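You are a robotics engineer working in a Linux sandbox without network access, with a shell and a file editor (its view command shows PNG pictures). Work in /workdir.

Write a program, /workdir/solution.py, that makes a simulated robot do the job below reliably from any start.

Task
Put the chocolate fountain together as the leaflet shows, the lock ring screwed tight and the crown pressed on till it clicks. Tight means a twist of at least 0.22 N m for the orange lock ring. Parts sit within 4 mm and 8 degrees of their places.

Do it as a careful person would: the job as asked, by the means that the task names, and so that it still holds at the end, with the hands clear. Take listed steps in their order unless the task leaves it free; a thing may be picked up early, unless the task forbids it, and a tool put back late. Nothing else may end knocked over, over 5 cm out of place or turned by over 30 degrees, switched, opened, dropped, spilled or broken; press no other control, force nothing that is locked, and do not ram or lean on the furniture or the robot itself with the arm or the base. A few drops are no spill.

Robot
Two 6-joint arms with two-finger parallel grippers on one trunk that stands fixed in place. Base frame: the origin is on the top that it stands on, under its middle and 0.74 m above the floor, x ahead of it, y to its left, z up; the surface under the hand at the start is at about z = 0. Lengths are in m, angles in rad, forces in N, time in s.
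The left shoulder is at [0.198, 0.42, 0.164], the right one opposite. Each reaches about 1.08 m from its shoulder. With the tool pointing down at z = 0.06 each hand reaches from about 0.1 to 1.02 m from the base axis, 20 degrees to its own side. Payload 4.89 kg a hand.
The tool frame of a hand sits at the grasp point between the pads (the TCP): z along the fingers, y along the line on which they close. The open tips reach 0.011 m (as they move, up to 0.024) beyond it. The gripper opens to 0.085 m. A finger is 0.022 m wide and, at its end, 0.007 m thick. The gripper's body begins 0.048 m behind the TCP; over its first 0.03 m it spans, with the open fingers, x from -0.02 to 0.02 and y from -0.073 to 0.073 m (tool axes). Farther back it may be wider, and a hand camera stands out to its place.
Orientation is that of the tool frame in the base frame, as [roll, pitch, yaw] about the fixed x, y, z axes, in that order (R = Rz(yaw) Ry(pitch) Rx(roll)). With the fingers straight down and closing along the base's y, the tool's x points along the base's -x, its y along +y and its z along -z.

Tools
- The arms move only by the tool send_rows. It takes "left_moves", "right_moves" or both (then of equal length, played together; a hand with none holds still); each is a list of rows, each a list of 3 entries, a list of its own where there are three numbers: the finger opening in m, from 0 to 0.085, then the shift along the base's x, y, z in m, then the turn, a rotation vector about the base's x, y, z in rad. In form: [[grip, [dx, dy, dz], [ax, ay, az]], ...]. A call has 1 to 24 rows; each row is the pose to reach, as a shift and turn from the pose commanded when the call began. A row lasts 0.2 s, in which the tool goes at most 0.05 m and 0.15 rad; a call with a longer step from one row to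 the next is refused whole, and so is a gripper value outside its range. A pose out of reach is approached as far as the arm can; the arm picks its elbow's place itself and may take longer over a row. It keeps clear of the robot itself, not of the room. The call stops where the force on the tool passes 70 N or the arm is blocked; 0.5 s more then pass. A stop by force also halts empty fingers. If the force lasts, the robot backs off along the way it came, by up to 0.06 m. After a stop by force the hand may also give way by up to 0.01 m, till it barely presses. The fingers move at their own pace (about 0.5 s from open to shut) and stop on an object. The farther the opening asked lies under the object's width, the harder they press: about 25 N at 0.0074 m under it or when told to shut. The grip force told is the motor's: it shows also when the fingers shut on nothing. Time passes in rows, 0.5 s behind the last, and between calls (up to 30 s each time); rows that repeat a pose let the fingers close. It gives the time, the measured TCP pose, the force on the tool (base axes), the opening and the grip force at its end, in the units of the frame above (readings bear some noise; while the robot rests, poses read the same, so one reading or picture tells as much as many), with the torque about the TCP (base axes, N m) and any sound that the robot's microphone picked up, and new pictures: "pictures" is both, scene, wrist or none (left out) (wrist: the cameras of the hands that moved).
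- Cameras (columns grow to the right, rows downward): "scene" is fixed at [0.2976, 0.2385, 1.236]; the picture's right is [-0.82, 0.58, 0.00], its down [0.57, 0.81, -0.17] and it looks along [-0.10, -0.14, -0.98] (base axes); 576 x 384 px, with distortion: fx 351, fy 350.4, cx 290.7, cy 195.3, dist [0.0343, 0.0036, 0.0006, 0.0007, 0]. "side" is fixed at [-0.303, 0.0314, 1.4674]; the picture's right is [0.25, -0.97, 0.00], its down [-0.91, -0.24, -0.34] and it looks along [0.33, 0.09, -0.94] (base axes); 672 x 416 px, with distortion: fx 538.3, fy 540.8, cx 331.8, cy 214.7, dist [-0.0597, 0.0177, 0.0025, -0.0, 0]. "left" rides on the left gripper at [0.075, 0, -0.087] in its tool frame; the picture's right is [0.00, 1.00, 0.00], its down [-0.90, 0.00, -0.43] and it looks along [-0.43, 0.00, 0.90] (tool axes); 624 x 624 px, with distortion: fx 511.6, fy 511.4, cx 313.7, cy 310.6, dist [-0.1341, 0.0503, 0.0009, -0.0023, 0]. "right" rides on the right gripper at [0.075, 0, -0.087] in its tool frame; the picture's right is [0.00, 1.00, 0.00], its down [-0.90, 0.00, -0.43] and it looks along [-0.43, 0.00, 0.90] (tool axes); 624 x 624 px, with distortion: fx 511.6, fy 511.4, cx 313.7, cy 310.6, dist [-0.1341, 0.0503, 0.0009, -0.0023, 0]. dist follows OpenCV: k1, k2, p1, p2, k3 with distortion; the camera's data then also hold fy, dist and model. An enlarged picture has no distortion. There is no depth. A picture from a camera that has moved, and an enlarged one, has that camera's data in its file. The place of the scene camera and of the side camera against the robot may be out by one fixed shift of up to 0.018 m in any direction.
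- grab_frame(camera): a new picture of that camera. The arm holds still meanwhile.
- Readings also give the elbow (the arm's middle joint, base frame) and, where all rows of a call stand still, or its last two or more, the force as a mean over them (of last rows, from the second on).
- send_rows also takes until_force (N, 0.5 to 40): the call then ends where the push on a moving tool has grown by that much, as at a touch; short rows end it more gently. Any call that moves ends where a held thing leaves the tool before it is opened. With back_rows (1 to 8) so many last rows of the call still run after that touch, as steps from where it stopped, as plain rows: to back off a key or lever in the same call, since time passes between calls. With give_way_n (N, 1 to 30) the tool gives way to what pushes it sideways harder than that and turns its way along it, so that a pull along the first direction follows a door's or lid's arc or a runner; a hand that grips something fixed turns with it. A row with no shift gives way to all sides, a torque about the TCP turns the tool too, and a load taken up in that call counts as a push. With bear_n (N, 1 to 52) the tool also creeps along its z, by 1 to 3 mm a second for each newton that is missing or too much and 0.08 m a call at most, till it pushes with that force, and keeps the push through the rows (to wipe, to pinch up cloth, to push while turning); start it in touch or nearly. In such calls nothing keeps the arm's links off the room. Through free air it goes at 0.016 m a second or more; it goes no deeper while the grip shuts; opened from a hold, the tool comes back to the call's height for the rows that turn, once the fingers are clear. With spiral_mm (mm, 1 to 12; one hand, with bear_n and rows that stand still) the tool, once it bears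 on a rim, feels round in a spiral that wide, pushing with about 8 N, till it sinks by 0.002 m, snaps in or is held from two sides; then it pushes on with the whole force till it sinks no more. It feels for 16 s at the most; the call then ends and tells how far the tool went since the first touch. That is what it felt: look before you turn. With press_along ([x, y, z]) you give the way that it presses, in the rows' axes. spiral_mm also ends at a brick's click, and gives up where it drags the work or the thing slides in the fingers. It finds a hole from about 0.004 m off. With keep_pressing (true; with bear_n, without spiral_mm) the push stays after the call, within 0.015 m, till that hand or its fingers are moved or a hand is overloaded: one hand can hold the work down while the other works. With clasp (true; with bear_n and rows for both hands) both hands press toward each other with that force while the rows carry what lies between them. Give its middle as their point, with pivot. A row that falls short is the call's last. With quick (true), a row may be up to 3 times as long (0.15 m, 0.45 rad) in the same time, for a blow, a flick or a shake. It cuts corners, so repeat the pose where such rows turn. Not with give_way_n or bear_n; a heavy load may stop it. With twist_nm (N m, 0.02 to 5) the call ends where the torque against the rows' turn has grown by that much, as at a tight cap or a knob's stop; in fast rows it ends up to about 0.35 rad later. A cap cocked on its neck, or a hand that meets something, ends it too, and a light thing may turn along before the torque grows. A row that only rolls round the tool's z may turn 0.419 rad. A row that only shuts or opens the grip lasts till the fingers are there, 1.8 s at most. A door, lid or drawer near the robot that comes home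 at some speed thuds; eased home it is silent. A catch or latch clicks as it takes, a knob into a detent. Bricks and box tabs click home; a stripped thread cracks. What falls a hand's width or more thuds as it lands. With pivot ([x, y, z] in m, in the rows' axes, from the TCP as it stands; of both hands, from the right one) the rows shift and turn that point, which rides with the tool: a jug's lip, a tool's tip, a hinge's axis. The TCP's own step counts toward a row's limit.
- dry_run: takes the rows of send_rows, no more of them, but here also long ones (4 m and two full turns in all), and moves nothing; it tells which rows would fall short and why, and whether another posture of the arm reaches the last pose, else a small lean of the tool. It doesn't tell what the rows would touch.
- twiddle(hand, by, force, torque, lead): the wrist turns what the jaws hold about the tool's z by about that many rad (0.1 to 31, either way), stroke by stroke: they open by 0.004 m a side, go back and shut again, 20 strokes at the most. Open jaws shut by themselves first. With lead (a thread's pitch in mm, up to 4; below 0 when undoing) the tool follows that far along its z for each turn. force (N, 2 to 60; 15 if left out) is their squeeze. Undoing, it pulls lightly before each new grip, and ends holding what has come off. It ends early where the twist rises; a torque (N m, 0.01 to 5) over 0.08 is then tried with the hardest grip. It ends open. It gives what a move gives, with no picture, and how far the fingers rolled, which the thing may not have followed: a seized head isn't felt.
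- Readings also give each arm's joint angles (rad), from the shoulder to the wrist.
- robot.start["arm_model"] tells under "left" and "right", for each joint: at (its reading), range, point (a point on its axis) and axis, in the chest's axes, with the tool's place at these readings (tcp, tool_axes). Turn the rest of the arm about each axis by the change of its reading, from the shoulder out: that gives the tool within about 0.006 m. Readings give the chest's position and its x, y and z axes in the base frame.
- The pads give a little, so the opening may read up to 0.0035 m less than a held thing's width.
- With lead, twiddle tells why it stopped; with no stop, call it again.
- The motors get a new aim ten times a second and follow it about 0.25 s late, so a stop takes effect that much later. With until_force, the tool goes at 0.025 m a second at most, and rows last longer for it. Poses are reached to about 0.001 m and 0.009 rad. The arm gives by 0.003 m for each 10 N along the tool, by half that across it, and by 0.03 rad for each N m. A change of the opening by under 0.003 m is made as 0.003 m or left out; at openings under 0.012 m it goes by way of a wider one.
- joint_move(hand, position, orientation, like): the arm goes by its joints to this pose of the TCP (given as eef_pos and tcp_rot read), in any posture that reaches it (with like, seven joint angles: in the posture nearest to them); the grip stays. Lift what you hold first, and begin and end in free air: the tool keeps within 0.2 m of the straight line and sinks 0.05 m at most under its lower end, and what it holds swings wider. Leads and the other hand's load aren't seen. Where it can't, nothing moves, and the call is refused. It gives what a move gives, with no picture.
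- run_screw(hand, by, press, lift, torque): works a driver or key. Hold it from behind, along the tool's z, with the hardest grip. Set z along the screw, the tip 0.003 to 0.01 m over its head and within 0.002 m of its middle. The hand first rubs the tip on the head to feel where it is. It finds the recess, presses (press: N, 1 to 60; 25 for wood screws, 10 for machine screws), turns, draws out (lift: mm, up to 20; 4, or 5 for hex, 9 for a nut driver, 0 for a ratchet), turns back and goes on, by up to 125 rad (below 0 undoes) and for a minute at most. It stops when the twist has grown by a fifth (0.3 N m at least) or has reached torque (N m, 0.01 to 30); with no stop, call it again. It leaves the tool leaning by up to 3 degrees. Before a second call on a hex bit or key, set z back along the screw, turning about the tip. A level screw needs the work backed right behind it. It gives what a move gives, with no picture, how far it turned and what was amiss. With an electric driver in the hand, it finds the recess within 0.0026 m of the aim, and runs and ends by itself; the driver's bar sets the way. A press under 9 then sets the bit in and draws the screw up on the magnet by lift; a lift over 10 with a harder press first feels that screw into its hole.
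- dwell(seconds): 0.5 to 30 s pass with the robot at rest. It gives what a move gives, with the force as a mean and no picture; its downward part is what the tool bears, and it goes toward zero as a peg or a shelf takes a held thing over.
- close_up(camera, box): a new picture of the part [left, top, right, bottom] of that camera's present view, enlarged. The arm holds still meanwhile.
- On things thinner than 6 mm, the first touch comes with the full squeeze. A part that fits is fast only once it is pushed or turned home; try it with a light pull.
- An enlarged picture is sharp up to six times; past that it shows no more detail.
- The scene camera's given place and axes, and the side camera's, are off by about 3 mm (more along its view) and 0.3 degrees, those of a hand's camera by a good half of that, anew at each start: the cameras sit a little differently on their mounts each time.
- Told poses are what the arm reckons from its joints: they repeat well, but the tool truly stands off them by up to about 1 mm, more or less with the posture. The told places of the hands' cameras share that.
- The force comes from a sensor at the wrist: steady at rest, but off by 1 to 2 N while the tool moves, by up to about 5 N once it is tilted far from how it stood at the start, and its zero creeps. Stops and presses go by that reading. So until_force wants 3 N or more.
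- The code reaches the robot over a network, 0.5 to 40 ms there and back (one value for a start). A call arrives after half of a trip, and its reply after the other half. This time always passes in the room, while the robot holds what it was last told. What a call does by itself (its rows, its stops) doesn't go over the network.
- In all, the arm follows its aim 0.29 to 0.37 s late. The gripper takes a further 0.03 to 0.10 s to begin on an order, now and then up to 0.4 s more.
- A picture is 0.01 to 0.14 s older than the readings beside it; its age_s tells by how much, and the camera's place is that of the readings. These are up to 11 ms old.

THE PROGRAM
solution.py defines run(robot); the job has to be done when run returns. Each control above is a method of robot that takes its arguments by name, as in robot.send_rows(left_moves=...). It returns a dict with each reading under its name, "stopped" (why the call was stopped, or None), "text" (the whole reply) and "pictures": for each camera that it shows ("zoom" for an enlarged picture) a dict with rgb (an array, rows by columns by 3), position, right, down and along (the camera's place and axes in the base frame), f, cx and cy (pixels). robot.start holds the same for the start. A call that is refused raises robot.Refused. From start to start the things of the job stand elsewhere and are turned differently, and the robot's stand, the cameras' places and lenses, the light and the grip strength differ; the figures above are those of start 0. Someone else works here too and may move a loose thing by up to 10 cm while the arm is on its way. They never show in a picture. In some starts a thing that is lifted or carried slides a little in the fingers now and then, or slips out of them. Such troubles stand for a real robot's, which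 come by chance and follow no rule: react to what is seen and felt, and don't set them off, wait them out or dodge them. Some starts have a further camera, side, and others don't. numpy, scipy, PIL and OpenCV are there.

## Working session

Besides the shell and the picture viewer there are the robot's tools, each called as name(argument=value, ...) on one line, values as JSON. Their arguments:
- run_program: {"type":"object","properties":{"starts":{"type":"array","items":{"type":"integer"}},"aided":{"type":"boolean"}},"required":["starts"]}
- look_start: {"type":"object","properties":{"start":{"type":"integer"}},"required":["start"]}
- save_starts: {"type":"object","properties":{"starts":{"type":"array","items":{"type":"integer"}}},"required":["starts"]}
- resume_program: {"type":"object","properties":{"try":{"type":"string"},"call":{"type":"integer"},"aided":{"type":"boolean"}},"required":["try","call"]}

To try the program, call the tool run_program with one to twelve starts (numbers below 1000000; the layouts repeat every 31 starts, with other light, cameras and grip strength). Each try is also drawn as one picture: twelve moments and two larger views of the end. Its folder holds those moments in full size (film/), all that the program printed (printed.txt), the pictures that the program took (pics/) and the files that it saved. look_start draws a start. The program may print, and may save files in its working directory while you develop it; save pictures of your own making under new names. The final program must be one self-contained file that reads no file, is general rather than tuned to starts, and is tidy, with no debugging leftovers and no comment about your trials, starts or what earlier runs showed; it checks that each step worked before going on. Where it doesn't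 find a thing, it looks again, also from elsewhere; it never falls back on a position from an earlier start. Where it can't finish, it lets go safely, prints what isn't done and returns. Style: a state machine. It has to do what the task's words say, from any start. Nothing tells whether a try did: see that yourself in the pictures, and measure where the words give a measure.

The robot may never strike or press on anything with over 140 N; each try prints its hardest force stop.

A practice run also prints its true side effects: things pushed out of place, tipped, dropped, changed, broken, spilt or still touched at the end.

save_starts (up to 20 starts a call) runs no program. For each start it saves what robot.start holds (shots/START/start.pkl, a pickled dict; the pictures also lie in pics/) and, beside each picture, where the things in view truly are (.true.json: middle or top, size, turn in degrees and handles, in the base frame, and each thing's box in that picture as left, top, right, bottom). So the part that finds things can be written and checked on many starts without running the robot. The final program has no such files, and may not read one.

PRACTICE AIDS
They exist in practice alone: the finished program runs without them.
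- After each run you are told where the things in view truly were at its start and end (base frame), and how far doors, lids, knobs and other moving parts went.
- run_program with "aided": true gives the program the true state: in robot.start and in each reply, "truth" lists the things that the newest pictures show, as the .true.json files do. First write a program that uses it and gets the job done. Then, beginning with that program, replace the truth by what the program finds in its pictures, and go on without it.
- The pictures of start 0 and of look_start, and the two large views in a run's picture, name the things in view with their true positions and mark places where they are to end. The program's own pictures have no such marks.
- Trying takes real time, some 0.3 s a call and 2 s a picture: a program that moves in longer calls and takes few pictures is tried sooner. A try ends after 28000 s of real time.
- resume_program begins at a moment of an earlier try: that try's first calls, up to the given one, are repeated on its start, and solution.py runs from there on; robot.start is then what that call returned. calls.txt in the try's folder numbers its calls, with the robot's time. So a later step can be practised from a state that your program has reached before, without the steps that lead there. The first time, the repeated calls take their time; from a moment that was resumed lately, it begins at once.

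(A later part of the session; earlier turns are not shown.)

```bash
cd /workdir; cat src/20_robot_model.py src/30_room.py
```

```text
# ------------------------------------------------------------------------------------------ the robot's shape

SHOULDER_HEIGHT, UPPER_ARM, FOREARM, WRIST_SIDE, WRIST_LINK, HAND_LENGTH = 0.164, 0.425, 0.392, 0.134, 0.1, 0.2422
JOINT_MARGIN = 0.06
FULL_OPENING = 0.085
PAD_HALF_WIDTH = 0.011
GAZE = 0.22                 # the middle of what the fingers leave free of a picture lies this far from the tool's z

# The outline (x, z) of the hand's underside between the fingers, in the tool frame.
UNDERSIDE = np.array([(-0.055, -0.082), (-0.02, -0.078), (-0.02, -0.048), (0.02, -0.048), (0.02, -0.078), (0.098, -0.078)])

# Capsules (start, end, radius) of the camera mast between the arms.
MAST = [((0.0, 0.0, 0.0), (0.0, 0.0, 0.04), 0.05), ((-0.13, 0.0, 0.08), (0.05, 0.0, 0.09), 0.035),
        ((0.0, 0.0, 0.09), (-0.22, 0.0, 1.0), 0.025)]


def fingertip(opening):
    """How far the fingertips reach beyond the TCP: the fingers swing on links 57 mm long."""
    return 0.011 + 0.94 * (np.sqrt(0.05715 ** 2 - (opening / 2 - 0.0049) ** 2) - 0.043)


def hand_spheres(opening):
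    """Spheres (x, y, z, radius) that cover the hand, in the tool frame."""
    half, tip = opening / 2, fingertip(opening)
    spheres = [(0, 0, z, 0.04) for z in (-0.125, -0.16, -0.2)]
    spheres += [(0.081, 0, -0.098, 0.024), (0.05, 0, -0.112, 0.015), (-0.04, 0, -0.1, 0.026), (0, 0, -0.072, 0.024)]
    for side in (-1, 1):
        spheres += [(0, side * 0.03, -0.072, 0.024), (0, side * 0.055, -0.068, 0.022),
                    (0, side * (half / 2 + 0.037), -0.046, 0.02), (0, side * (half + 0.02), tip - 0.046, 0.018),
                    (0, side * (half + 0.006), tip - 0.022, 0.014), (0.006, side * (half + 0.003), tip - 0.005, 0.007),
                    (-0.006, side * (half + 0.003), tip - 0.005, 0.007)]
    return np.array(spheres)


def finger_blocks(opening):
    """The corners of convex blocks that cover the fingers, in the tool frame."""
    half, tip = opening / 2, fingertip(opening)
    sections = [(0.012, [(half - 0.001, tip + 0.001), (half + 0.009, tip + 0.001), (half - 0.001, -0.06),
                         (half + 0.02, -0.06)]),
                (0.014, [(half + 0.004, tip - 0.012), (half + 0.016, tip - 0.012), (half + 0.02, tip - 0.04),
                         (half + 0.004, tip - 0.04)]),
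                (0.02, [(half, tip - 0.04), (half + 0.028, tip - 0.036), (half / 2 + 0.058, -0.046), (0.075, -0.07),
                        (0.004, -0.06)])]
    return [np.array([(x, side * y, z) for y, z in section for x in (-depth, depth)])
            for depth, section in sections for side in (-1, 1)]


class Kinematics:
    """One six-joint arm in its working posture: elbow up, wrist outward. The two arms mirror each other."""

    def __init__(self, model):
        self.foot = flat(model["point"][0])
        self.mirror = -np.sign(self.foot[1])
        self.limits = self.six(model["range"])

    @staticmethod
    def six(values):
        """The robot tells of seven joints, of which the third is fixed."""
        return np.delete(np.array(values, float), 2, axis=0)

    def _heading(self, q1):
        ahead = np.stack([np.cos(q1), self.mirror * np.sin(q1), 0 * q1], axis=-1)
        return ahead, self.mirror * np.cross(UP, ahead)

    def solve(self, places, axes):
        """Joint angles (n, 6) for tool poses; a row is NaN where its pose is out of reach."""
        tool_x, tool_z = axes[..., 0], axes[..., 2]
        wrist = places - HAND_LENGTH * tool_z - self.foot
        with np.errstate(invalid="ignore"):
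            q1 = (np.arctan2(self.mirror * wrist[:, 1], wrist[:, 0])
                  - np.arcsin((WRIST_SIDE / length(wrist[:, :2]))))
            ahead, side = self._heading(q1)
            dip = np.arctan2(-dot(tool_z, ahead), -tool_z[..., 2])
            link = np.cos(dip)[:, None] * ahead - np.sin(dip)[:, None] * UP
            out = dot(wrist, ahead) - WRIST_LINK * np.cos(dip)
            high = wrist[:, 2] - SHOULDER_HEIGHT + WRIST_LINK * np.sin(dip)
            q3 = np.arccos((out ** 2 + high ** 2 - UPPER_ARM ** 2 - FOREARM ** 2) / (2 * UPPER_ARM * FOREARM))
            q2 = np.arctan2(out, high) - np.arctan2(FOREARM * np.sin(q3), UPPER_ARM + FOREARM * np.cos(q3))
            q5 = np.arccos(dot(tool_z, side))
            q6 = np.arctan2(-self.mirror * dot(tool_x, np.cross(tool_z, link)), -dot(tool_x, link))
        q = np.stack([q1, q2, q3, q2 + q3 - dip, q5, q6], axis=1)
        usable = np.all((q > self.limits[:, 0] + JOINT_MARGIN) & (q < self.limits[:, 1] - JOINT_MARGIN), axis=1)
        usable &= (length(wrist[:, :2]) > WRIST_SIDE + 0.012) & (q3 > 0.25) & (np.abs(q5 - np.pi / 2) < 1.25)
        q[~usable] = np.nan
        return q

    def solve_poses(self, poses):
        return self.solve(np.array([pose.p for pose in poses]), np.array([pose.R for pose in poses]))

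    def forward(self, q):
        """Tool places, tool axes and the links' capsules (starts, ends, radii) for joint angles (n, 6).

        The capsules are: foot, base, shoulder, upper arm, forearm, elbow and the two wrist links.
        """
        q1, q2, q3, q4, q5, q6 = (q[:, [i]] for i in range(6))
        ahead, side = self._heading(q1[:, 0])
        foot = self.foot + 0 * ahead
        shoulder = foot + SHOULDER_HEIGHT * UP
        elbow = shoulder + UPPER_ARM * (np.sin(q2) * ahead + np.cos(q2) * UP)
        wrist = elbow + FOREARM * (np.sin(q2 + q3) * ahead + np.cos(q2 + q3) * UP)
        dip = q2 + q3 - q4
        link = np.cos(dip) * ahead - np.sin(dip) * UP
        tool_z = np.cos(q5) * side - np.sin(q5) * (np.sin(dip) * ahead + np.cos(dip) * UP)
        tool_x = -np.cos(q6) * link - self.mirror * np.sin(q6) * np.cross(tool_z, link)
        knee = wrist + WRIST_SIDE * side
        places = knee + WRIST_LINK * link + HAND_LENGTH * tool_z
        capsules = [(foot, foot + 0.02 * UP, 0.075), (foot + 0.06 * UP, foot + 0.184 * UP, 0.06),
                    (shoulder + 0.038 * side, shoulder + 0.158 * side, 0.06),
                    (shoulder + 0.138 * side, elbow + 0.138 * side, 0.05),
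                    (elbow + 0.007 * side, wrist + 0.007 * side, 0.038),
                    (elbow + 0.02 * side, elbow + 0.155 * side, 0.06),
                    (wrist - 0.013 * side, wrist + 0.127 * side, 0.04),
                    (knee - 0.01 * link, knee + 0.11 * link, 0.04)]
        starts, ends, radii = zip(*capsules)
        axes = np.stack([tool_x, np.cross(tool_z, tool_x), tool_z], axis=2)
        return places, axes, (np.stack(starts, axis=1), np.stack(ends, axis=1), np.array(radii))


def capsules_of(rows):
    """Capsules in the form that Kinematics.forward gives, from rows of (start, end, radius)."""
    starts, ends, radii = map(np.array, zip(*rows))
    return starts[None], ends[None], radii


def beads(capsules, which, count):
    """Spheres strung along some of the capsules: centres (n, spheres, 3) and radii."""
    starts, ends, radii = capsules
    share = np.linspace(0, 1, count)[None, None, :, None]
    centres = starts[:, which, None] * (1 - share) + ends[:, which, None] * share
    return centres.reshape(len(starts), -1, 3), np.repeat(radii[which], count)


def gaps_to_capsules(centres, radii, capsules, which=slice(None)):
    """The least gap (n,) between spheres and capsules."""
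    starts, ends, thickness = capsules
    distance = segment_distance(centres, starts[:, which], ends[:, which])
    return (distance - radii[:, None] - thickness[which]).min(axis=(1, 2))


def screened(eye, points, centres, radii):
    """Does one of the spheres lie between the eye and each of the points?"""
    along = unit(points - eye) @ (centres - eye).T
    near = dot(centres - eye, centres - eye) - along ** 2 < radii ** 2
    return np.any(near & (along > 0) & (along < length(points - eye)[:, None]), axis=1)


# --------------------------------------------------------------------------------------- the room and paths

LEAFLET_WIDTH, LEAFLET_DEPTH, LEAFLET_HEIGHT = 0.42, 0.193, 0.265
CLUTTER_HEIGHT = 0.16       # nothing loose on the table is taller


@dataclass
class Room:
    """What an arm has to keep clear of, apart from itself."""
    capsules: tuple             # the mast and the other arm
    posts: np.ndarray           # upright cylinders on the table: x, y, radius, height
    leaflet: Pose               # the middle of its lower edge, x pointing away from the robot; or None
    bounds: np.ndarray          # the least and the greatest x and y

    def gaps(self, centres, radii):
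        """The least gap (n,) between spheres and the things on the table or the walls."""
        gap = np.minimum(centres[..., :2] - self.bounds[0], self.bounds[1] - centres[..., :2]).min(axis=-1)
        if len(self.posts):
            beside = length(centres[..., None, :2] - self.posts[:, :2]) - self.posts[:, 2]
            above = centres[..., None, 2] - self.posts[:, 3]
            outside = np.hypot(np.maximum(beside, 0), np.maximum(above, 0))
            gap = np.minimum(gap, (outside + np.minimum(np.maximum(beside, above), 0)).min(axis=-1))
        if self.leaflet is not None:
            x, y, z = np.moveaxis(self.leaflet.inward(centres), -1, 0)
            face = (z * LEAFLET_DEPTH - x * LEAFLET_HEIGHT) / np.hypot(LEAFLET_DEPTH, LEAFLET_HEIGHT)
            sides = [face, -x, x - LEAFLET_DEPTH, z - LEAFLET_HEIGHT, np.abs(y) - LEAFLET_WIDTH / 2 - 0.01]
            gap = np.minimum(gap, np.max(sides, axis=0))
        return (gap - radii).min(axis=1)


class Planner:
    """Tells how much room one arm has in given postures, and finds paths between them."""

    LINK_MARGIN = 0.033

    def __init__(self, kinematics, room, hand_room, opening, load=None):
        """The hand's room lacks those things that the hand is meant to work on."""
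        self.kinematics, self.room, self.hand_room = kinematics, room, hand_room
        self.hand = hand_spheres(opening)
        self.load = np.zeros((0, 4)) if load is None else load

    def clearance(self, q):
        """The room to spare (n,) beyond the needed margins; below zero, a posture is not allowed."""
        spare = np.full(len(q), -1.0)
        valid = np.flatnonzero(~np.isnan(q[:, 0]))
        for first in range(0, len(valid), 400):
            rows = valid[first:first + 400]
            spare[rows] = self._clearance(q[rows])
        return spare

    def _clearance(self, q):
        places, axes, own = self.kinematics.forward(q)
        hand, load = ((places[:, None] + np.einsum("nij,kj->nki", axes, spheres[:, :3]), spheres[:, 3])
                      for spheres in (self.hand, self.load))
        wrist = beads(own, [6, 7], 5)
        links = beads(own, [2, 3, 4, 5], 7)
        gaps = [gaps_to_capsules(*hand, own, slice(0, 5)) - 0.026,
                gaps_to_capsules(*wrist, own, slice(0, 4)) - 0.045,
                (hand[0][..., 2] - hand[1])[:, hand[1] > 0.015].min(axis=1) - 0.008,
                (wrist[0][..., 2] - wrist[1]).min(axis=1) - 0.045]
        for spheres, room, to_robot, to_things in ((hand, self.hand_room, 0.035, 0.005), (wrist, self.room, 0.045, 0.03),
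                                                   (links, self.room, 0.045, self.LINK_MARGIN)):
            gaps += [gaps_to_capsules(*spheres, room.capsules) - to_robot, room.gaps(*spheres) - to_things]
        if len(self.load):
            mast, other_arm = slice(len(MAST)), slice(len(MAST), None)
            gaps += [gaps_to_capsules(*load, own, slice(0, 5)) - 0.02, self.hand_room.gaps(*load) - 0.004,
                     gaps_to_capsules(*load, self.room.capsules, other_arm) - 0.02,
                     gaps_to_capsules(*load, self.room.capsules, mast)]
        return np.min(gaps, axis=0)

    def clearance_of(self, poses):
        return self.clearance(self.kinematics.solve_poses(poses))

    def barred(self, a, b):
        """Does something by the arm's foot keep its shoulder from swinging between the postures a and b?"""
        headings = np.arange(-np.pi, np.pi, 0.03)
        shoulders = beads(self.kinematics.forward(np.outer(headings, np.eye(6)[0]))[2], [2], 7)
        blocked = headings[self.room.gaps(*shoulders) < self.LINK_MARGIN - 0.001]
        low, high = np.minimum(a[..., 0], b[..., 0]) + 0.1, np.maximum(a[..., 0], b[..., 0]) - 0.1
        return np.searchsorted(blocked, low) < np.searchsorted(blocked, high)

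    def _upright_leg(self, q, height):
        """The postures on the way straight up from q to a height."""
        places, axes, _ = self.kinematics.forward(q[None])
        rise = height - places[0, 2]
        if rise < 0.005:
            return q[None]
        steps = np.linspace(0, rise, int(rise / 0.012) + 2)[1:, None]
        leg = self.kinematics.solve(places + steps * UP, np.repeat(axes, len(steps), axis=0))
        return np.unwrap(np.vstack([q, leg]), axis=0)

    @staticmethod
    def _swing(a, b):
        weight = np.array([1.0, 1.0, 1.0, 0.6, 0.6, 0.3])
        return np.linspace(a, b, int(np.max(np.abs(b - a) * weight) / 0.025) + 2)

    def _lowest(self, q):
        places, axes, _ = self.kinematics.forward(q)
        spheres = np.vstack([self.hand, self.load])
        return (places[:, None, 2] + axes[:, 2] @ spheres[:, :3].T - spheres[:, 3]).min(axis=1)

    def route(self, start, goal):
        """Postures (n, 6) that lead up from start, across and down to goal; or None."""
        if self.barred(start, goal):
            return None
        ends = np.array([start, goal])
        near_ends = np.minimum(self.clearance(ends) - 0.003, 0.0)
        top = self.kinematics.forward(ends)[0][:, 2].max()
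        legs = []
        for height in [top] + [h for h in (0.16, 0.22, 0.28, 0.34, 0.4, 0.46, 0.52) if h > top + 0.02]:
            up, down = self._upright_leg(start, height), self._upright_leg(goal, height)
            if self.clearance(up).min() >= near_ends[0] and self.clearance(down).min() >= near_ends[1]:
                legs.append((up, down))
        legs.append((start[None], goal[None]))
        for wanted in (0.02, 0.0):
            for up, down in legs:
                across = self._swing(up[-1], down[-1])
                if self._passable(across, wanted):
                    return np.vstack([up, across, down[::-1]])
        for via in self._detours(start, goal):
            for up, down in legs[::-2]:
                first, second = self._swing(up[-1], via), self._swing(via, down[-1])
                if self._passable(first, 0.0) and self._passable(second, 0.0):
                    return np.vstack([up, first, second, down[::-1]])
        return None

    def _passable(self, q, wanted):
        """Is there the wanted room all along? Close to its ends a swing may be as tight and low as they are."""
        places = self.kinematics.forward(q)[0]
        gone = np.stack([length(places - places[end]) + 0.1 * np.abs(q - q[end]).max(axis=1) for end in (0, -1)])
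        lowest = self._lowest(q)
        if np.any(lowest < np.minimum(CLUTTER_HEIGHT + 0.015, (lowest[[0, -1], None] - 0.03 + 0.5 * gone).min(axis=0))):
            return False
        spare = self.clearance(q)
        return np.all(spare >= np.minimum(wanted, (spare[[0, -1], None] - 0.004 + 0.1 * gone).min(axis=0)))

    def _detours(self, start, goal):
        """Free postures to pass through, those that lengthen the way least first."""
        spread = np.array([0.7, 0.4, 0.4, 0.5, 0.4, 0.8])
        q = (start + goal) / 2 + spread * np.random.default_rng(0).normal(size=(500, 6))
        q = self.kinematics.solve(*self.kinematics.forward(q)[:2])
        q = q[self.clearance(q) > 0.02]
        return q[np.argsort(length(q - start) + length(q - goal))][:40]
```

```bash
cd /workdir; cat src/40_arm.py src/50_table.py
```

```text
# ------------------------------------------------------------------------------------------------------ an arm

class Setback(Exception):
    """A step did not go as meant."""


@dataclass
class Hold:
    """A part between the fingers, with its pose in the tool frame."""
    part: Part
    pose: Pose

    def spheres(self):
        """Spheres (x, y, z, radius) that cover the part, in the tool frame."""
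        solid = self.part.solid
        if solid.slender:
            radius = solid.radius
            centres = np.linspace(radius, solid.height - radius, 9)[:, None] * UP
        else:
            radius = solid.height / 2
            centres = (solid.radius - 0.7 * radius) * circle(16) + radius * UP
        return np.column_stack([self.pose.outward(centres), np.full(len(centres), radius)])

    def tool_for(self, foot, yaw):
        """The tool pose, with this heading, that holds the part upright with its foot at a point."""
        tool = self.pose.relate(Pose(np.zeros(3)))
        return Pose(foot, turn((yaw - np.arctan2(-tool.R[0, 1], tool.R[1, 1])) * UP)).carry(tool)

    def shortfall(self):
        """How far above its seat a tier has to be let go, lest the hand meet the top of the column."""
        if self.part.mouth < COLUMN.seat + COLUMN.solid.height - MM:
            return 0.0
        outline = np.concatenate(np.linspace(UNDERSIDE[:-1], UNDERSIDE[1:], 30))
        points = self.pose.inward(np.insert(outline, 1, 0.0, axis=1))
        lowest = points[length(points[:, :2]) < 0.016, 2].min(initial=1.0)
        return max(self.part.mouth + 3 * MM - lowest - self.part.seat, 0.0)


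def camera_of(picture):
    axes = np.stack([picture["right"], picture["down"], picture["along"]], axis=1)
    return Pose(np.array(picture["position"], float), Rotation.from_matrix(axes).as_matrix())


class Arm:
    """One arm with its fingers and its camera."""

    ROW_SHIFT, ROW_TURN, ROW_TIME, ROWS = 0.043, 0.125, 0.2, 24
    COARSE = 4                  # masks are worked out for every so many pixels

    def __init__(self, robot, name):
        self.robot, self.name = robot, name
        self.reply = robot.start
        self.kinematics = Kinematics(robot.start["arm_model"][name])
        self.grip = FULL_OPENING
        self.hold = None
        self.sounds = ""
        picture = robot.start["pictures"][name]
        self.lens = Lens(picture)
        self.mount = self.pose.relate(camera_of(picture))
        self.calibrated = False
        rows, columns = np.mgrid[tuple(slice(self.COARSE / 2 - 0.5, size, self.COARSE) for size in self.lens.shape)]
        self.rays = self.lens.rays(np.column_stack([columns.ravel(), rows.ravel()])).reshape(*rows.shape, 3)

    def read(self, what):
        return np.array(self.reply[f"{self.name}_{what}"], float)

    @property
    def pose(self):
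        return Pose(self.read("eef_pos"), Rotation.from_euler("xyz", self.read("tcp_rot")).as_matrix())

    @property
    def joints(self):
        return Kinematics.six(self.read("joint angles"))

    @property
    def opening(self):
        return float(np.clip(self.read("grip_width"), 0, FULL_OPENING))

    @property
    def yaw(self):
        across = self.pose.R[:, 1]
        return np.arctan2(-across[0], across[1])

    @property
    def held_pose(self):
        return self.pose.carry(self.hold.pose)

    def grips(self, width):
        """Is something of this width between the shut fingers?"""
        return self.opening > width - 0.005

    def way_to(self, pose):
        """How far the joint that turns most has to turn to reach the pose."""
        return np.abs(self.kinematics.solve_poses([pose]) - self.joints).max()

    def handiest(self, poses, costs):
        """The poses of finite cost, the cheap and near ones first."""
        costs = costs + 0.06 * np.nan_to_num(np.abs(self.kinematics.solve_poses(poses) - self.joints)).sum(axis=1)
        return [poses[i] for i in np.argsort(costs) if costs[i] < np.inf]

    def send(self, rows, **options):
        """Send rows of (shift, turn). Tells why the call was stopped, if it was."""
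        moves = [[self.grip, np.round(shift, 5).tolist(), np.round(spin, 5).tolist()] for shift, spin in rows]
        self.reply = self.robot.send_rows(**{f"{self.name}_moves": moves}, **options)
        self.sounds += str(self.reply.get("heard") or "")
        return self.reply["stopped"]

    def stand(self, rows, **options):
        return self.send([(np.zeros(3), np.zeros(3))] * rows, **options)

        self.grip = float(np.clip(opening, 0, FULL_OPENING))
        self.stand(2)

    def follow(self, poses, pace=1.0, **options):
        """Go through the poses in turn, starting and ending gently. Tells why it was stopped, if it was."""
        poses = [self.pose] + poses
        places = np.array([pose.p for pose in poses])
        axes = Rotation.from_matrix([pose.R for pose in poses])
        legs = np.maximum(length(np.diff(places, axis=0)) / self.ROW_SHIFT,
                          (axes[1:] * axes[:-1].inv()).magnitude() / self.ROW_TURN)
        gone = np.r_[0, np.cumsum(legs / pace + 1e-6)]
        ends = np.linspace(0, gone[-1], int(gone[-1] / (self.ROWS - 4)) + 2)
        for begin, end in zip(ends, ends[1:]):
            count = int(end - begin) + (3 if end - begin > 0.5 else 1)
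            speeds = np.minimum(np.minimum(np.arange(1, count + 1), np.arange(count, 0, -1)), 2)
            marks = np.minimum(begin + (end - begin) * np.cumsum(speeds) / speeds.sum(), end)
            start = self.pose
            shifts = np.column_stack([np.interp(marks, gone, places[:, i]) for i in range(3)]) - start.p
            spins = (Slerp(gone, axes)(marks) * Rotation.from_matrix(start.R).inv()).as_rotvec()
            stopped = self.send(zip(shifts, spins), **options)
            if stopped:
                return stopped
            if length(self.pose.p - start.p - shifts[-1]) > 0.008 or length(
                    rotvec_of(turn(spins[-1]) @ start.R @ self.pose.R.T)) > 0.05:
                raise Setback(f"the {self.name} arm fell short of its aim")
        return None

    def move(self, poses, pace=1.0):
        """Follow poses through free air."""
        stopped = self.follow(poses, pace)
        if stopped:
            raise Setback(f"the {self.name} arm was stopped: {stopped}")

    def feel(self, pose, speed, force):
        """Go slowly to a pose, or till a touch. Tells whether there was one."""
        stopped = self.follow([pose], speed * self.ROW_TIME / self.ROW_SHIFT, until_force=force)
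        if stopped and "as was asked" not in stopped:
            raise Setback(f"the {self.name} arm was stopped: {stopped}")
        return bool(stopped)

    def unshaded(self):
        """The mask of those pixels that neither the fingers nor what they hold can hide."""
        shade = np.zeros(self.lens.shape, np.uint8)
        for corners in finger_blocks(self.opening):
            pixels = self.lens.project(self.mount.inward(corners))
            cv2.fillConvexPoly(shade, cv2.convexHull(np.round(pixels).astype(np.int32)), 1)
        shade[[0, -1]] = shade[:, [0, -1]] = 1
        return cv2.dilate(shade, np.ones((7, 7))) == 0

    def enlarged(self, coarse_mask):
        """A mask over the camera's rays as one over its pixels, with a margin."""
        mask = cv2.dilate(coarse_mask.reshape(self.rays.shape[:2]).astype(np.uint8), np.ones((3, 3)))
        return cv2.resize(mask, self.lens.shape[::-1], interpolation=cv2.INTER_NEAREST) > 0

    def past_load(self):
        """The mask of those pixels that look past, or through the bore of, the part in the hand."""
        if self.hold is None:
            return np.ones(self.lens.shape, bool)
        camera = self.hold.pose.relate(self.mount)
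        far = camera.outward(0.4 * self.rays.reshape(-1, 3))
        pieces = [self.hold.part.solid.blocks(camera.p, piece) for piece in np.array_split(far, 12)]
        return ~self.enlarged(np.concatenate(pieces))

    def view(self, clear):
        """The picture of the last reply."""
        return View(self.lens, self.pose.carry(self.mount), self.reply["pictures"][self.name]["rgb"], clear)

    def gazing(self, point, distance, yaw, slant):
        """The tool pose from which the camera looks at a point, slanting forward from the vertical."""
        axes = tool_axes(yaw, slant - GAZE)
        return Pose(point - distance * tool_axes(yaw, slant)[:, 2] - axes @ self.mount.p, axes)


# ------------------------------------------------------------------------------------- what is on the table

SIGHT = 0.76                # up to this distance a hand's camera tells the parts apart


class TableMap:
    """Which cells of the table top the cameras have seen, which from near enough, and which of them were bare."""

    CELL = 0.01

    def __init__(self):
        x, y = np.meshgrid(np.arange(-0.15, 1.0, self.CELL), np.arange(-1.0, 1.1, self.CELL), indexing="ij")
        self.points = np.stack([x, y, 0 * x], axis=-1)
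        self.work_area = (1.0 * ((x > 0) & (x < 0.62) & (y > -0.55) & (y < 0.72))
                          + 0.25 * ((x > -0.08) & (x < 0.8) & (y > -0.65) & (y < 0.85)))
        self.seen = np.zeros(x.shape, bool)
        self.searched = np.zeros(x.shape, bool)
        self.bare = np.zeros(x.shape, bool)

    def note(self, view):
        pixels = view.project(self.points)
        self.seen |= pick(view.clear, pixels)
        self.bare |= pick(view.clear & view.colours["table"], pixels)
        well_inside = cv2.erode(view.clear.astype(np.uint8), np.ones((31, 31))) > 0
        self.searched |= pick(well_inside, pixels) & (length(self.points - view.camera.p) < SIGHT)

    def at(self, layer, points):
        return pick(layer.T, (points[..., :2] - self.points[0, 0, :2]) / self.CELL)

    def solid_patches(self):
        """The middles of the patches of bare table that are too big to be specks."""
        return self.points[cv2.erode(self.bare.astype(np.uint8), np.ones((5, 5))) > 0]

    def find_leaflet(self):
        """The pose of the leaflet's lower edge: a long, straight border with bare table before and beside it."""
        along = np.linspace(-0.48, 0.48, 15) * LEAFLET_WIDTH
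        covered = [(x, y, 0) for x in (0.012, 0.05, 0.12) for y in along]
        free = [(x, y, 0) for x in (-0.012, -0.03) for y in along]
        free += [(x, side * (LEAFLET_WIDTH / 2 + 0.02), 0) for x in np.linspace(-0.01, 0.04, 8) for side in (-1, 1)]
        taken = self.seen & ~self.bare
        places = self.points[taken & (self.points[..., 0] > 0.3) & (np.abs(self.points[..., 1]) < 0.6)]
        best, leaflet = 0.55, None
        for yaw in np.radians(np.arange(-36, 37, 3)) if len(places) else ():
            axes = turn(yaw * UP)
            merit = (self.at(taken, places[:, None] + covered @ axes.T).mean(axis=1)
                     * self.at(self.bare, places[:, None] + free @ axes.T).mean(axis=1))
            if merit.max() > best:
                best, leaflet = merit.max(), Pose(places[merit.argmax()], axes)
        return leaflet


class Workplace:
    """Both arms and what is known of the things round them."""

    # Joint angles that keep an arm out of the way: turned outward, or else drawn up high.
    BERTHS = np.array([[np.radians(heading), -0.15, elbow, elbow - 0.15, np.pi / 2, 0.0]
                       for elbow, headings in ((1.55, (-50, -35, -70)), (1.0, (-20, -90, -5, 15, 35, 50))) for heading in headings])

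    def __init__(self, robot):
        self.robot = robot
        self.arms = [Arm(robot, "left"), Arm(robot, "right")]
        self.table = TableMap()
        self.leaflet = None
        self.places = {}            # the poses of the loose parts and of the base
        self.fitted = [BASE]
        self.berths = {}
        reached = np.vstack([self.spheres_of(arm, arm.joints)[0] for arm in self.arms])[:, :2]
        self.bounds = np.array([[-1.0, reached[:, 1].min() - 0.12], reached.max(axis=0) + 0.06])
        self.bounds = np.array([np.minimum(self.bounds[0], [-1.0, -0.72]), np.maximum(self.bounds[1], [0.72, 0.65])])

    def other(self, arm):
        return self.arms[1 - self.arms.index(arm)]

    @staticmethod
    def spheres_of(arm, joints):
        """Centres and radii of spheres that cover an arm's links and its hand."""
        places, axes, capsules = arm.kinematics.forward(joints[None])
        centres, radii = beads(capsules, list(range(8)), 7)
        hand = hand_spheres(arm.opening)
        return np.vstack([centres[0], places + hand[:, :3] @ axes[0].T]), np.r_[radii, hand[:, 3]]

    def screens(self, arm, joints):
        """Spheres that can block the view of an arm in this posture: its links, the other arm and the mast."""
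        mast = beads(capsules_of(MAST), [0, 1, 2], 24)
        own = beads(arm.kinematics.forward(joints[None])[2], list(range(5)), 9)
        centres, radii = self.spheres_of(self.other(arm), self.other(arm).joints)
        return np.vstack([mast[0][0], own[0][0], centres]), np.r_[mast[1], own[1], radii]

    def posts(self, without=()):
        """Upright cylinders (x, y, radius, height) that cover the fountain and the loose parts."""
        posts = []
        for part, pose in self.places.items():
            if part in without:
                continue
            if pose.lean > 0.3:
                spots = pose.outward(np.linspace(0, part.solid.height, 8)[:, None] * UP)
                posts += [(x, y, part.solid.radius, z + part.solid.radius) for x, y, z in spots]
            else:
                posts += [(*pose.p[:2], radius, height + (piece.seat if part is BASE else pose.p[2]))
                          for piece in (self.fitted if part is BASE else [part]) for radius, height in piece.solid.steps]
        return np.array(posts)

    def planner(self, arm, without=(), hold=None, opening=None, other_parked=False):
        """A planner for the arm as it is, or with another load or opening, or with the other arm parked."""
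        other = self.other(arm)
        places, axes, links = other.kinematics.forward((self.berths[other] if other_parked else other.joints)[None])
        hand = hand_spheres(other.opening)
        if other.hold is not None:
            hand = np.vstack([hand, other.hold.spheres()])
        balls = (places + hand[:, :3] @ axes[0].T)[None]
        pieces = zip(capsules_of(MAST), links, (balls, balls, hand[:, 3]))
        capsules = tuple(np.concatenate(piece, axis=-1 if piece[0].ndim == 1 else 1) for piece in pieces)
        hold = hold or arm.hold
        rooms = [Room(capsules, self.posts(left_out), self.leaflet, self.bounds) for left_out in ((), without)]
        return Planner(arm.kinematics, *rooms, arm.opening if opening is None else opening, hold and hold.spheres())

    def path(self, arm, goal):
        """Tool poses that lead the arm to the goal, or None."""
        joints = arm.kinematics.solve_poses([goal])[0]
        route = None if np.isnan(joints[0]) else self.planner(arm).route(arm.joints, joints)
        if route is None:
            return None
        places, axes, _ = arm.kinematics.forward(route)
        return [Pose(*pose) for pose in zip(places[1:-1], axes[1:-1])] + [goal]

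    def travel(self, arm, goals):
        """Take the arm to the first of the goals that there is a way to, and tell which that is."""
        for goal in goals:
            path = self.path(arm, goal)
            if path:
                arm.move(path)
                return goal
        raise Setback(f"the {arm.name} arm finds no way")

    def foreseen(self, part, done=False):
        """The workplace as it will be when a part's turn has come, or when it is done."""
        later = copy(self)
        later.fitted = LEAFLET_ORDER[:LEAFLET_ORDER.index(part) + done]
        later.places = {other: pose for other, pose in self.places.items() if other not in later.fitted[1:]}
        return later

    def free_berths(self, arm):
        """The berths that the arm has a way to, and that the fountain will not grow into."""
        now, later = self.planner(arm), self.foreseen(CROWN, done=True).planner(arm)
        free = np.minimum(now.clearance(self.BERTHS), later.clearance(self.BERTHS)) > 0.002
        return (joints for joints in self.BERTHS[free] if now.route(arm.joints, joints) is not None)

    def choose_berths(self):
        for arm in self.arms:
            self.berths[arm] = next(self.free_berths(arm), arm.joints)

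    def berthings(self):
        """Set the berths in each of the possible ways in turn, the best first."""
        self.choose_berths()
        yield
        for berths in zip_longest(*(islice(self.free_berths(arm), 1, None) for arm in self.arms)):
            self.berths.update({arm: berth for arm, berth in zip(self.arms, berths) if berth is not None})
            yield

    def park(self, arm):
        if np.abs(self.berths[arm] - arm.joints).max() > 0.05:
            places, axes, _ = arm.kinematics.forward(self.berths[arm][None])
            self.travel(arm, [Pose(places[0], axes[0])])

    def park_both(self):
        """One arm may have to make way before the other can get to its best berth."""
        for arm in self.arms + self.arms[:1]:
            self.choose_berths()
            self.park(arm)

    def look(self, arm):
        """A new view from the arm's camera. The part in its hand counts as hiding what is behind it."""
        arm.stand(1, pictures="wrist")
        camera = arm.pose.carry(arm.mount)
        robot_parts = screened(camera.p, camera.outward(arm.rays.reshape(-1, 3)), *self.screens(arm, arm.joints))
        view = arm.view(arm.unshaded() & arm.past_load() & ~arm.enlarged(robot_parts))
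        self.table.note(view)
        return view

    def visible_shares(self, arm, poses, points, weights, margin=1):
        """Which share of the weighted points the camera would see from each tool pose; 0 if it can't go there."""
        joints = arm.kinematics.solve_poses(poses)
        clear = cv2.erode((arm.unshaded() & arm.past_load()).astype(np.uint8), np.ones((margin, margin))) > 0
        shares = np.zeros(len(poses))
        for i in np.flatnonzero(self.planner(arm).clearance(joints) > 0.005):
            camera = poses[i].carry(arm.mount)
            shown = np.flatnonzero(pick(clear, arm.lens.project(camera.inward(points))) & (length(points - camera.p) < SIGHT))
            shares[i] = weights[shown][~screened(camera.p, points[shown], *self.screens(arm, joints[i]))].sum()
        return shares / weights.sum()

    def overlook(self, wanted):
        """Take a view from high up that shows as much as can be of the wanted cells of the table."""
        points, weights = (layer[::3, ::3][wanted[::3, ::3] > 0] for layer in (self.table.points, wanted))
        offers = []
        for arm in self.arms:
            poses = [arm.gazing(np.array([x, y, 0.0]), 0.56, yaw, slant)
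                     for x in (0.1, 0.25, 0.4, 0.55) for y in np.arange(-0.5, 0.7, 0.165)
                     for yaw in np.arange(8) * np.pi / 4 for slant in (0.0, 0.35)]
            shares = self.visible_shares(arm, poses, points, weights, 33)
            offers += [(share / (1 + 0.08 * arm.way_to(pose)), arm, pose) for share, pose in zip(shares, poses) if share > 0]
        return self.look_from_best(offers)

    def look_from_best(self, offers):
        """Take a view from the best of the offered (merit, arm, tool pose) that there is a way to."""
        for _, arm, pose in sorted(offers, key=lambda offer: -offer[0])[:12]:
            path = self.path(arm, pose)
            if path:
                arm.move(path)
                return self.look(arm)
        raise Setback("no camera gets to where it is needed")

    def update_bounds(self):
        """Walls may stand right behind the table's edges; to the right there is some more room."""
        patches = self.table.solid_patches()[:, :2]
        if len(patches):
            self.bounds[0, 1] = min(self.bounds[0, 1], patches[:, 1].min() - 0.15)
            self.bounds[1] = np.maximum(self.bounds[1], patches.max(axis=0) + 0.03)
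```

```bash
cd /workdir; cat src/55_search.py src/60_grips.py src/70_measure.py
```

```text
# ------------------------------------------------------------------------------------------- finding the parts

FOUND = 0.85                # the least merit of a match that is taken for real from close by


class Search:
    """Looks over the table with both hands' cameras for the parts whose places are not known."""

    LIKELY, SURE = 0.7, 1.12
    VIEWS = 10

    def __init__(self, shop):
        self.shop = shop
        self.offers = []        # (part, match) for what the views have shown so far
        self.ruled_out = []

    @property
    def missing(self):
        shop = self.shop
        return [part for part in LEAFLET_ORDER if part not in shop.places and part not in shop.fitted[1:]]

    def run(self, interest, views):
        """Take at least so many views of the interesting cells, and go on till nothing is missing."""
        table = self.shop.table
        table.searched[:] = False
        for count in range(1, self.VIEWS + 1):
            view = self.shop.overlook(interest * np.where(table.searched, 0.02, 1.0))
            self.shop.update_bounds()
            self.collect(view)
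            if count >= views:
                self.shop.leaflet = self.shop.leaflet or table.find_leaflet()
                self.settle()
                if not self.missing:
                    return
        raise Setback("can't find the " + ", ".join(part.name for part in self.missing))

    def collect(self, view):
        table = self.shop.table
        cells = table.points[(length(table.points - view.camera.p) < SIGHT) & (table.work_area > 0)]
        for part in self.missing:
            matches = [match for floor in part.floors for match in view.scan(part, Pose(floor * UP), cells)[:3]]
            if part.solid.slender:
                matches += view.scan_lying(part, cells)[:2]
            self.offers += [(part, view.locate_resting(part, match.pose)) for match in matches]

    def settle(self):
        """Take the best offers first. A doubtful one is checked from close by."""
        places = self.shop.places
        self.offers.sort(key=lambda offer: -offer[1].merit)
        while self.offers and self.offers[0][1].merit > self.LIKELY:
            part, match = self.offers.pop(0)
            middle = middle_of(part, match.pose)
            taken = any(length(flat(middle - middle_of(other, pose))) < other.solid.radius + 0.5 * part.solid.radius
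                        for other, pose in places.items())
            if part in places or taken or any(part is p and length(middle - m) < 0.008 for p, m in self.ruled_out):
                continue
            if match.merit < self.SURE:
                match = self.check(part, match.pose)
            if match.merit > FOUND:
                places[part] = match.pose
            else:
                self.ruled_out.append((part, middle))

    def check(self, part, pose):
        """Match a part anew in a slanting view from close by."""
        middle = middle_of(part, pose)
        points = middle + (part.solid.radius + 0.01) * circle(8)
        offers = []
        for arm in self.shop.arms:
            poses = [arm.gazing(middle, distance, yaw, slant) for yaw in np.arange(12) * np.pi / 6
                     for distance, slant in ((0.33, 0.45), (0.36, 0.25), (0.44, 0.4))]
            poses = [tool for tool in poses if tool.p[2] > CLUTTER_HEIGHT + 0.04]
            shares = self.shop.visible_shares(arm, poses, points, np.ones(len(points)))
            offers += [(share - length(tool.p - middle) - 0.05 * arm.way_to(tool), arm, tool)
                       for share, tool in zip(shares, poses) if share > 0.5]
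        return self.shop.look_from_best(offers).locate_resting(part, pose)


def middle_of(part, pose):
    return pose.outward(0.45 * part.solid.height * UP)


# ---------------------------------------------------------------------------------------------- choosing grips

HOVER = 0.085               # a part is measured from this far above its grip
GAPS = (0.012, 0.006)       # the open fingers leave this much room on each side of a part; less where it is tight
ON_FOUNTAIN = 0.03          # a part whose foot is higher than this is not on the table
YAWS = np.arange(24) * np.pi / 12


@dataclass
class Grip:
    """A way to hold a part: the tool's pose in the part's own axes, free to be turned about the part's axis."""
    part: Part
    tool: Pose
    width: float
    cost: float = 0.0
    gap: float = GAPS[0]

    @staticmethod
    def standing(part, tilt):
        """The pads' lower corner goes as low as it may. The part's axis crosses the tips' edge near that corner."""
        axes, side, tip = tool_axes(0.0, tilt), np.copysign(1.0, tilt), fingertip(part.grip_width)
        inset = min(PAD_HALF_WIDTH, 2.5 * MM / max(abs(np.sin(tilt)), 0.01))
        corner, crossing = (axes @ [side * (PAD_HALF_WIDTH - along), 0, tip] for along in (0, inset))
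        grip = Grip(part, Pose(np.array([-crossing[0], 0, part.grip_low - corner[2]]), axes), part.grip_width)
        grip.cost = 2 * (tilt - (0.1 if part.solid.slender else -0.15)) ** 2 + 80 * grip.hold.shortfall()
        return grip

    @staticmethod
    def lying(part, tilt, width, middle):
        """The pads go down to just above the table, and touch the part round the height middle of its axis."""
        axes, side = tool_axes(0.0, tilt), np.copysign(1.0, tilt)
        pad = (square(1, 0.05)[:, [0, 2, 1]] * [PAD_HALF_WIDTH, 0, 0.018] + (fingertip(width) - 0.018) * UP) @ axes.T
        depth = part.solid.lying(np.eye(3)[0]).outward(middle * UP)[2] - 2.5 * MM
        across = side * (depth - (side * pad[:, 0]).max())
        touching = pad[np.abs(pad[:, 0] + across) < MM]
        return Grip(part, Pose(np.array([across, 0, middle - touching[:, 2].mean()]), axes), width, (abs(tilt) - 0.9) ** 2)

    @property
    def hold(self):
        return Hold(self.part, self.tool.relate(Pose(np.zeros(3))))

    @property
    def opening(self):
        return min(self.width + 2 * self.gap, FULL_OPENING)

    def tool_poses(self, place):
        """The tool poses of this grip on the part at a place. The fingers close level and come from above."""
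        if place.lean < 1:
            foot = place.p + self.tool.p[2] * (place.axis - UP)
            return [Pose(foot, turn(yaw * UP)).carry(self.tool) for yaw in YAWS]
        across = unit(np.cross(UP, place.axis))
        poses = [Pose(place.p, np.column_stack([np.cross(y, place.axis), y, place.axis])).carry(self.tool)
                 for y in (across, -across)]
        return [pose for pose in poses if pose.axis[2] < 0]


def grips_for(part, place):
    if place.lean < 1:
        return [Grip.standing(part, tilt) for tilt in np.radians([-42, -37, -28, -18, -9, 0, 9, 20, 30, 38])]
    width, middle = (0.0355, 0.073) if part is COLUMN else (part.grip_width, 0.141)
    return [Grip.lying(part, tilt, width, middle) for tilt in np.radians([-80, -70, -60, -52, 38, 45, 52, 60])]


@dataclass
class Plan:
    """Which arm takes a part with which grip, and where it takes it."""
    arm: Arm
    grip: Grip
    tool: Pose                  # the tool's pose when it takes the part
    spot: np.ndarray = None     # a place on the table, if the part can't go to the fountain in one move


class Chooser:
    """Finds the plan that brings a part to the fountain with the most room to spare."""

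    def __init__(self, shop, part):
        self.shop, self.part = shop, part

    @staticmethod
    def cramp(planner, poses, rises):
        """For each tool pose a cost for the lack of room at these heights above it; infinite if it won't do."""
        spare = np.min([planner.clearance_of([pose.raised(rise) for pose in poses]) for rise in rises], axis=0)
        return np.where(spare > 0, np.clip(1 - spare / 0.025, 0, 1) ** 2, np.inf)

    def clutter(self, grip, poses, place):
        """A cost for bringing the hand low over things that are none of the fountain's parts."""
        hand = hand_spheres(grip.opening)
        centres = np.array([pose.outward(hand[:, :3]) for pose in poses])
        strange = ~self.shop.table.at(self.shop.table.bare, centres)
        for part, pose in {**self.shop.places, self.part: place}.items():
            foot, top = flat(pose.p), flat(pose.outward(part.solid.height * UP))
            strange &= segment_distance(centres * [1, 1, 0], foot[None], top[None])[..., 0] > part.solid.radius + 0.015
        return (strange * np.clip(0.11 - centres[..., 2] + hand[:, 3], 0, None)).sum(axis=1) * 8

    def take_costs(self, arm, grip, place):
        """Tool poses that take the part from a place, and their costs."""
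        poses = grip.tool_poses(place)
        handled = [self.part, BASE] if place.p[2] > ON_FOUNTAIN else [self.part]
        empty, loaded = (self.shop.planner(arm, handled, hold, opening, other_parked=True)
                         for hold, opening in ((None, grip.opening), (grip.hold, grip.width)))
        cramp = np.maximum(self.cramp(empty, poses, (0, HOVER / 2, HOVER)), self.cramp(loaded, poses, (HOVER / 2, HOVER)))
        return poses, cramp + self.clutter(grip, poses, place)

    def put_costs(self, arm, hold, spot=None):
        """Tool poses that hold the part upright on the fountain, or on a spot of the table, and their costs."""
        part = self.part
        foot = spot if spot is not None else self.shop.places[BASE].p + (part.seat + hold.shortfall()) * UP
        poses = [hold.tool_for(foot, yaw) for yaw in YAWS]
        rise = max(part.mouth + 0.02 - foot[2], HOVER) if spot is None else HOVER
        shop, handled = (self.shop.foreseen(part, done=True), [BASE]) if spot is None else (self.shop, [part])
        planner = shop.planner(arm, handled, hold, part.grip_width + 2 * GAPS[0], other_parked=True)
        return poses, self.cramp(planner, poses, (0, rise / 2, rise))

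    def takings(self, place):
        """(arm, grip, tool poses, costs) for each grip with which an arm can take the part from a place."""
        takings = []
        for arm in self.shop.arms:
            for wide in grips_for(self.part, place):
                for grip in (wide, replace(wide, gap=GAPS[1], cost=wide.cost + 0.5)):
                    poses, costs = self.take_costs(arm, grip, place)
                    if np.isfinite(costs).any():
                        takings.append((arm, grip, poses, costs))
                        break
        return takings

    def options(self, takings, spot, from_here):
        """(plan, tool pose at the goal) for all ways on to the fountain or to a spot, the best first."""
        options = []
        for arm, grip, takes, take_costs in takings:
            puts, put_costs = self.put_costs(arm, grip.hold, spot)
            before, after = (np.nan_to_num(arm.kinematics.solve_poses(poses)) for poses in (takes, puts))
            costs = take_costs[:, None] + put_costs + 0.06 * np.abs(before[:, None] - after).sum(axis=2)
            costs += 0.03 * np.abs(before - arm.joints).sum(axis=1)[:, None] + grip.cost + 0.2 * (not arm.calibrated)
            barred = self.shop.planner(arm, [self.part]).barred
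            costs[barred(before[:, None], after) | from_here & barred(arm.joints, after)] = np.inf
            options += [(row.min(), Plan(arm, grip, take, spot), puts[row.argmin()])
                        for take, row in zip(takes, costs) if row.min() < np.inf]
        return [option[1:] for option in sorted(options, key=lambda option: option[0])]

    def plan(self, takings, spot=None, from_here=True):
        """The best plan for which the arm has a way from the part to the goal, and from where it is to the part."""
        options = self.options(takings, spot, from_here)
        for plan, put in options[:4] + options[4::max(len(options) // 8, 1)]:
            arm, grip = plan.arm, plan.grip
            rise = HOVER if spot is not None else self.part.mouth + 0.02 - put.carry(grip.hold.pose).p[2]
            over_part, over_goal = arm.kinematics.solve_poses([plan.tool.raised(HOVER), put.raised(rise)])
            there = self.shop.planner(arm, opening=grip.opening, other_parked=True)
            onward = self.shop.planner(arm, [self.part], grip.hold, grip.width, other_parked=True)
            if onward.route(over_part, over_goal) is not None and (
                    not from_here or there.route(arm.joints, over_part) is not None):
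                return plan
        return None

    def free_spots(self):
        """Bare places on the table with room round them, the most central first."""
        table, radius = self.shop.table, self.part.solid.radius
        spots = table.points[::5, ::5][table.work_area[::5, ::5] > 0.5]
        spots = spots[table.at(table.bare, spots[:, None] + (radius + 0.015) * square(1, 0.4)).all(axis=1)]
        posts = self.shop.posts([self.part])
        room = (length(spots[:, None, :2] - posts[:, :2]) - posts[:, 2]).min(axis=1) - radius
        order = np.argsort(length(spots - [0.35, 0.05, 0]) - 2 * np.minimum(room, 0.08))
        return spots[order][room[order] > 0.025]

    def direct(self, from_here=True):
        """A plan that takes the part straight to the fountain, or None. A lying column has to be stood up first."""
        place = self.shop.places[self.part]
        if self.part is COLUMN and place.lean > 1:
            return None
        plans = (self.plan(self.takings(place), None, from_here) for _ in self.shop.berthings())
        return next(filter(None, plans), None)

    def by_way_of_spot(self):
        """A plan that takes the part to a spot from where it can go to the fountain at its turn, or None."""
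        later = Chooser(self.shop.foreseen(self.part), self.part)
        for _ in self.shop.berthings() if self.part is not AUGER else ():
            takings = self.takings(self.shop.places[self.part])
            for spot in self.free_spots()[:20] if takings else ():
                plan = self.plan(takings, spot)
                if plan and later.plan(later.takings(Pose(spot)), from_here=False):
                    return plan
        return None


def next_plan(shop):
    """The plan for the part whose turn it is. Before the fountain grows, parts that it would cut off are moved."""
    for part in LEAFLET_ORDER[2:] if shop.fitted == [BASE] else ():
        if part in shop.places and not Chooser(shop.foreseen(part), part).direct(from_here=False):
            plan = Chooser(shop, part).by_way_of_spot()
            if plan:
                return plan
    chooser = Chooser(shop, LEAFLET_ORDER[len(shop.fitted)])
    plan = chooser.direct() or chooser.by_way_of_spot()
    if plan is None:
        raise Setback("no arm can bring it to the fountain")
    return plan


# --------------------------------------------------------------------------------------- measuring from close by

def calibrate(shop, arm):
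    """Find how the camera truly sits on its hand, from views of the fountain with the hand turned all round."""
    fountain, place = stacked(shop.fitted), shop.places[BASE]
    middle = place.p + max(fountain.solid.height - 0.06, 0.07) * UP
    rings = [[arm.gazing(middle, distance + fountain.solid.height - middle[2], yaw, slant) for yaw in YAWS]
             for distance, slant in ((0.19, 0.35), (0.28, 0.2))]
    shares = np.min([shop.visible_shares(arm, ring, middle + 0.04 * circle(8), np.ones(8)) for ring in rings], axis=0)
    usable = np.flatnonzero(shares > 0.7)
    usable = usable[np.argsort(arm.kinematics.solve_poses(rings[0])[usable, 5])]
    effects, misses = [], []
    for count, some in enumerate(np.array_split(usable, 4)):
        path = len(some) and shop.path(arm, rings[count % 2][some[len(some) // 2]])
        if not path:
            continue
        arm.move(path)
        view = shop.look(arm)
        match = match_fountain(shop, view, 3 * MM * np.eye(3))
        if match.merit > FOUND:
            axes = view.camera.R
            effects.append(np.hstack([np.eye(3), -axes, np.cross(middle - view.camera.p, axes.T).T]))
            misses.append(match.pose.p - flat(place.p))
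    if len(effects) < 2:
        if shop.fitted == [BASE]:
            del shop.places[BASE]
        raise Setback(f"the {arm.name} camera does not see the fountain")
    expected = np.array([10, 10, 0.7, 1.5, 1.5, 1.5, 3, 3, 3]) * MM
    errors = np.linalg.lstsq(np.vstack(effects + [np.diag(0.4 * MM / expected)]), np.concatenate(misses + [np.zeros(9)]),
                             rcond=None)[0]
    shop.places[BASE] = Pose(flat(place.p + errors[:3]))
    arm.mount = arm.mount.carry(Pose(errors[3:6], turn(errors[6:])))
    arm.calibrated = True


def measure_hold(arm):
    """Match the part in the hand in the last picture. It may have slid along the pads and turned between them."""
    part, pose, view = arm.hold.part, arm.held_pose, arm.view(arm.unshaded())
    x, y, z = arm.pose.R.T
    pads = arm.pose.outward([0, 0, 0.01])
    shifts, turns = np.array([x, z, 0.15 * y]) * MM, np.array([0.015 * y, 0.003 * np.cross(y, pose.axis)])
    pivot = pose.inward(pads)[2]
    unmoved = view.locate(part.solid, part.colour, [pose], 0.4 * shifts, 0.4 * turns, pivot, reach=0.7 * MM)
    angles = np.arange(0, 0.3, 1.2 * MM / max(part.solid.radius, part.solid.height))
    spins = [turn(angle * y) for angle in np.r_[angles, -angles[1:]]]
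    poses = [Pose(pads + spin @ (pose.p - pads), spin @ pose.R) for spin in spins]
    moved = view.locate(part.solid, part.colour, poses, 3 * shifts, 3 * turns, pivot, reach=0.01)
    return moved if moved.edges > unmoved.edges + (0.06 if moved.doubt < 0.8 * MM else 0.25) else unmoved


def match_fountain(shop, view, shifts):
    """Match the fountain as it should look by now. If it turns out to stand elsewhere, that is a setback."""
    fountain, place = stacked(shop.fitted), shop.places[BASE]
    match = view.locate(fountain.solid, fountain.colour, [place], shifts)
    if match.edges < 0.55:
        elsewhere = view.locate(fountain.solid, fountain.colour, [place], shifts, reach=0.11)
        if elsewhere.edges > match.edges + 0.2 and elsewhere.merit > FOUND:
            match = elsewhere
    if match.edges > 0.5 and length(flat(match.pose.p - place.p)) > 0.012:
        shop.places[BASE] = Pose(flat(match.pose.p))
        raise Setback("the fountain has moved")
    return match


def sight_fountain(shop, view):
    """Update the fountain's place from a view. Tells whether it showed well enough for that."""
    match = match_fountain(shop, view, np.diag([2, 2, 0.3]) * MM)
    clear = match.edges > 0.45 and match.doubt < 0.8 * MM
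    if clear:
        shop.places[BASE] = Pose(flat(match.pose.p))
    return clear


def measure_fitted(shop, view, part):
    """Match a part that is expected on the fountain: in its seat, leaning there, or hanging somewhere above it."""
    seat = shop.places[BASE].raised(part.seat)
    poses = [seat.raised(rise) for rise in np.arange(0, part.mouth - part.seat + 0.004, 1.5 * MM)]
    if part is AUGER:
        poses += [Pose.along(seat.p, UP + slope) for slope in square(0.12, 0.01) if length(slope) < 0.12]
    return view.locate(part.solid, part.colour, poses, np.diag([0.4, 0.4, 2]) * MM, 0.015 * np.eye(3)[:2], reach=1.5 * MM)


def side_views(shop, arm, part):
    """Slanting views of the part's seat, from up to three sides in turn."""
    middle = shop.places[BASE].p + (part.seat + 0.6 * part.solid.height) * UP
    points = np.vstack([middle + part.solid.radius * circle(8) + rise * part.solid.height * UP for rise in (-0.4, 0.4)])
    poses = [arm.gazing(middle, distance, yaw, slant) for yaw in YAWS for distance, slant in ((0.26, 0.8), (0.28, 0.55))]
    merits = shop.visible_shares(arm, poses, points, np.ones(len(points)))
    merits = np.where(merits > 0.5, merits + [0.5 * pose.axis[2] - 0.15 * arm.way_to(pose) for pose in poses], -np.inf)
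    for _ in range(3):
        yield shop.look_from_best([(merit, arm, pose) for merit, pose in zip(merits, poses) if merit > -np.inf])
        merits -= [length(pose.p - arm.pose.p) < 0.1 for pose in poses]
```

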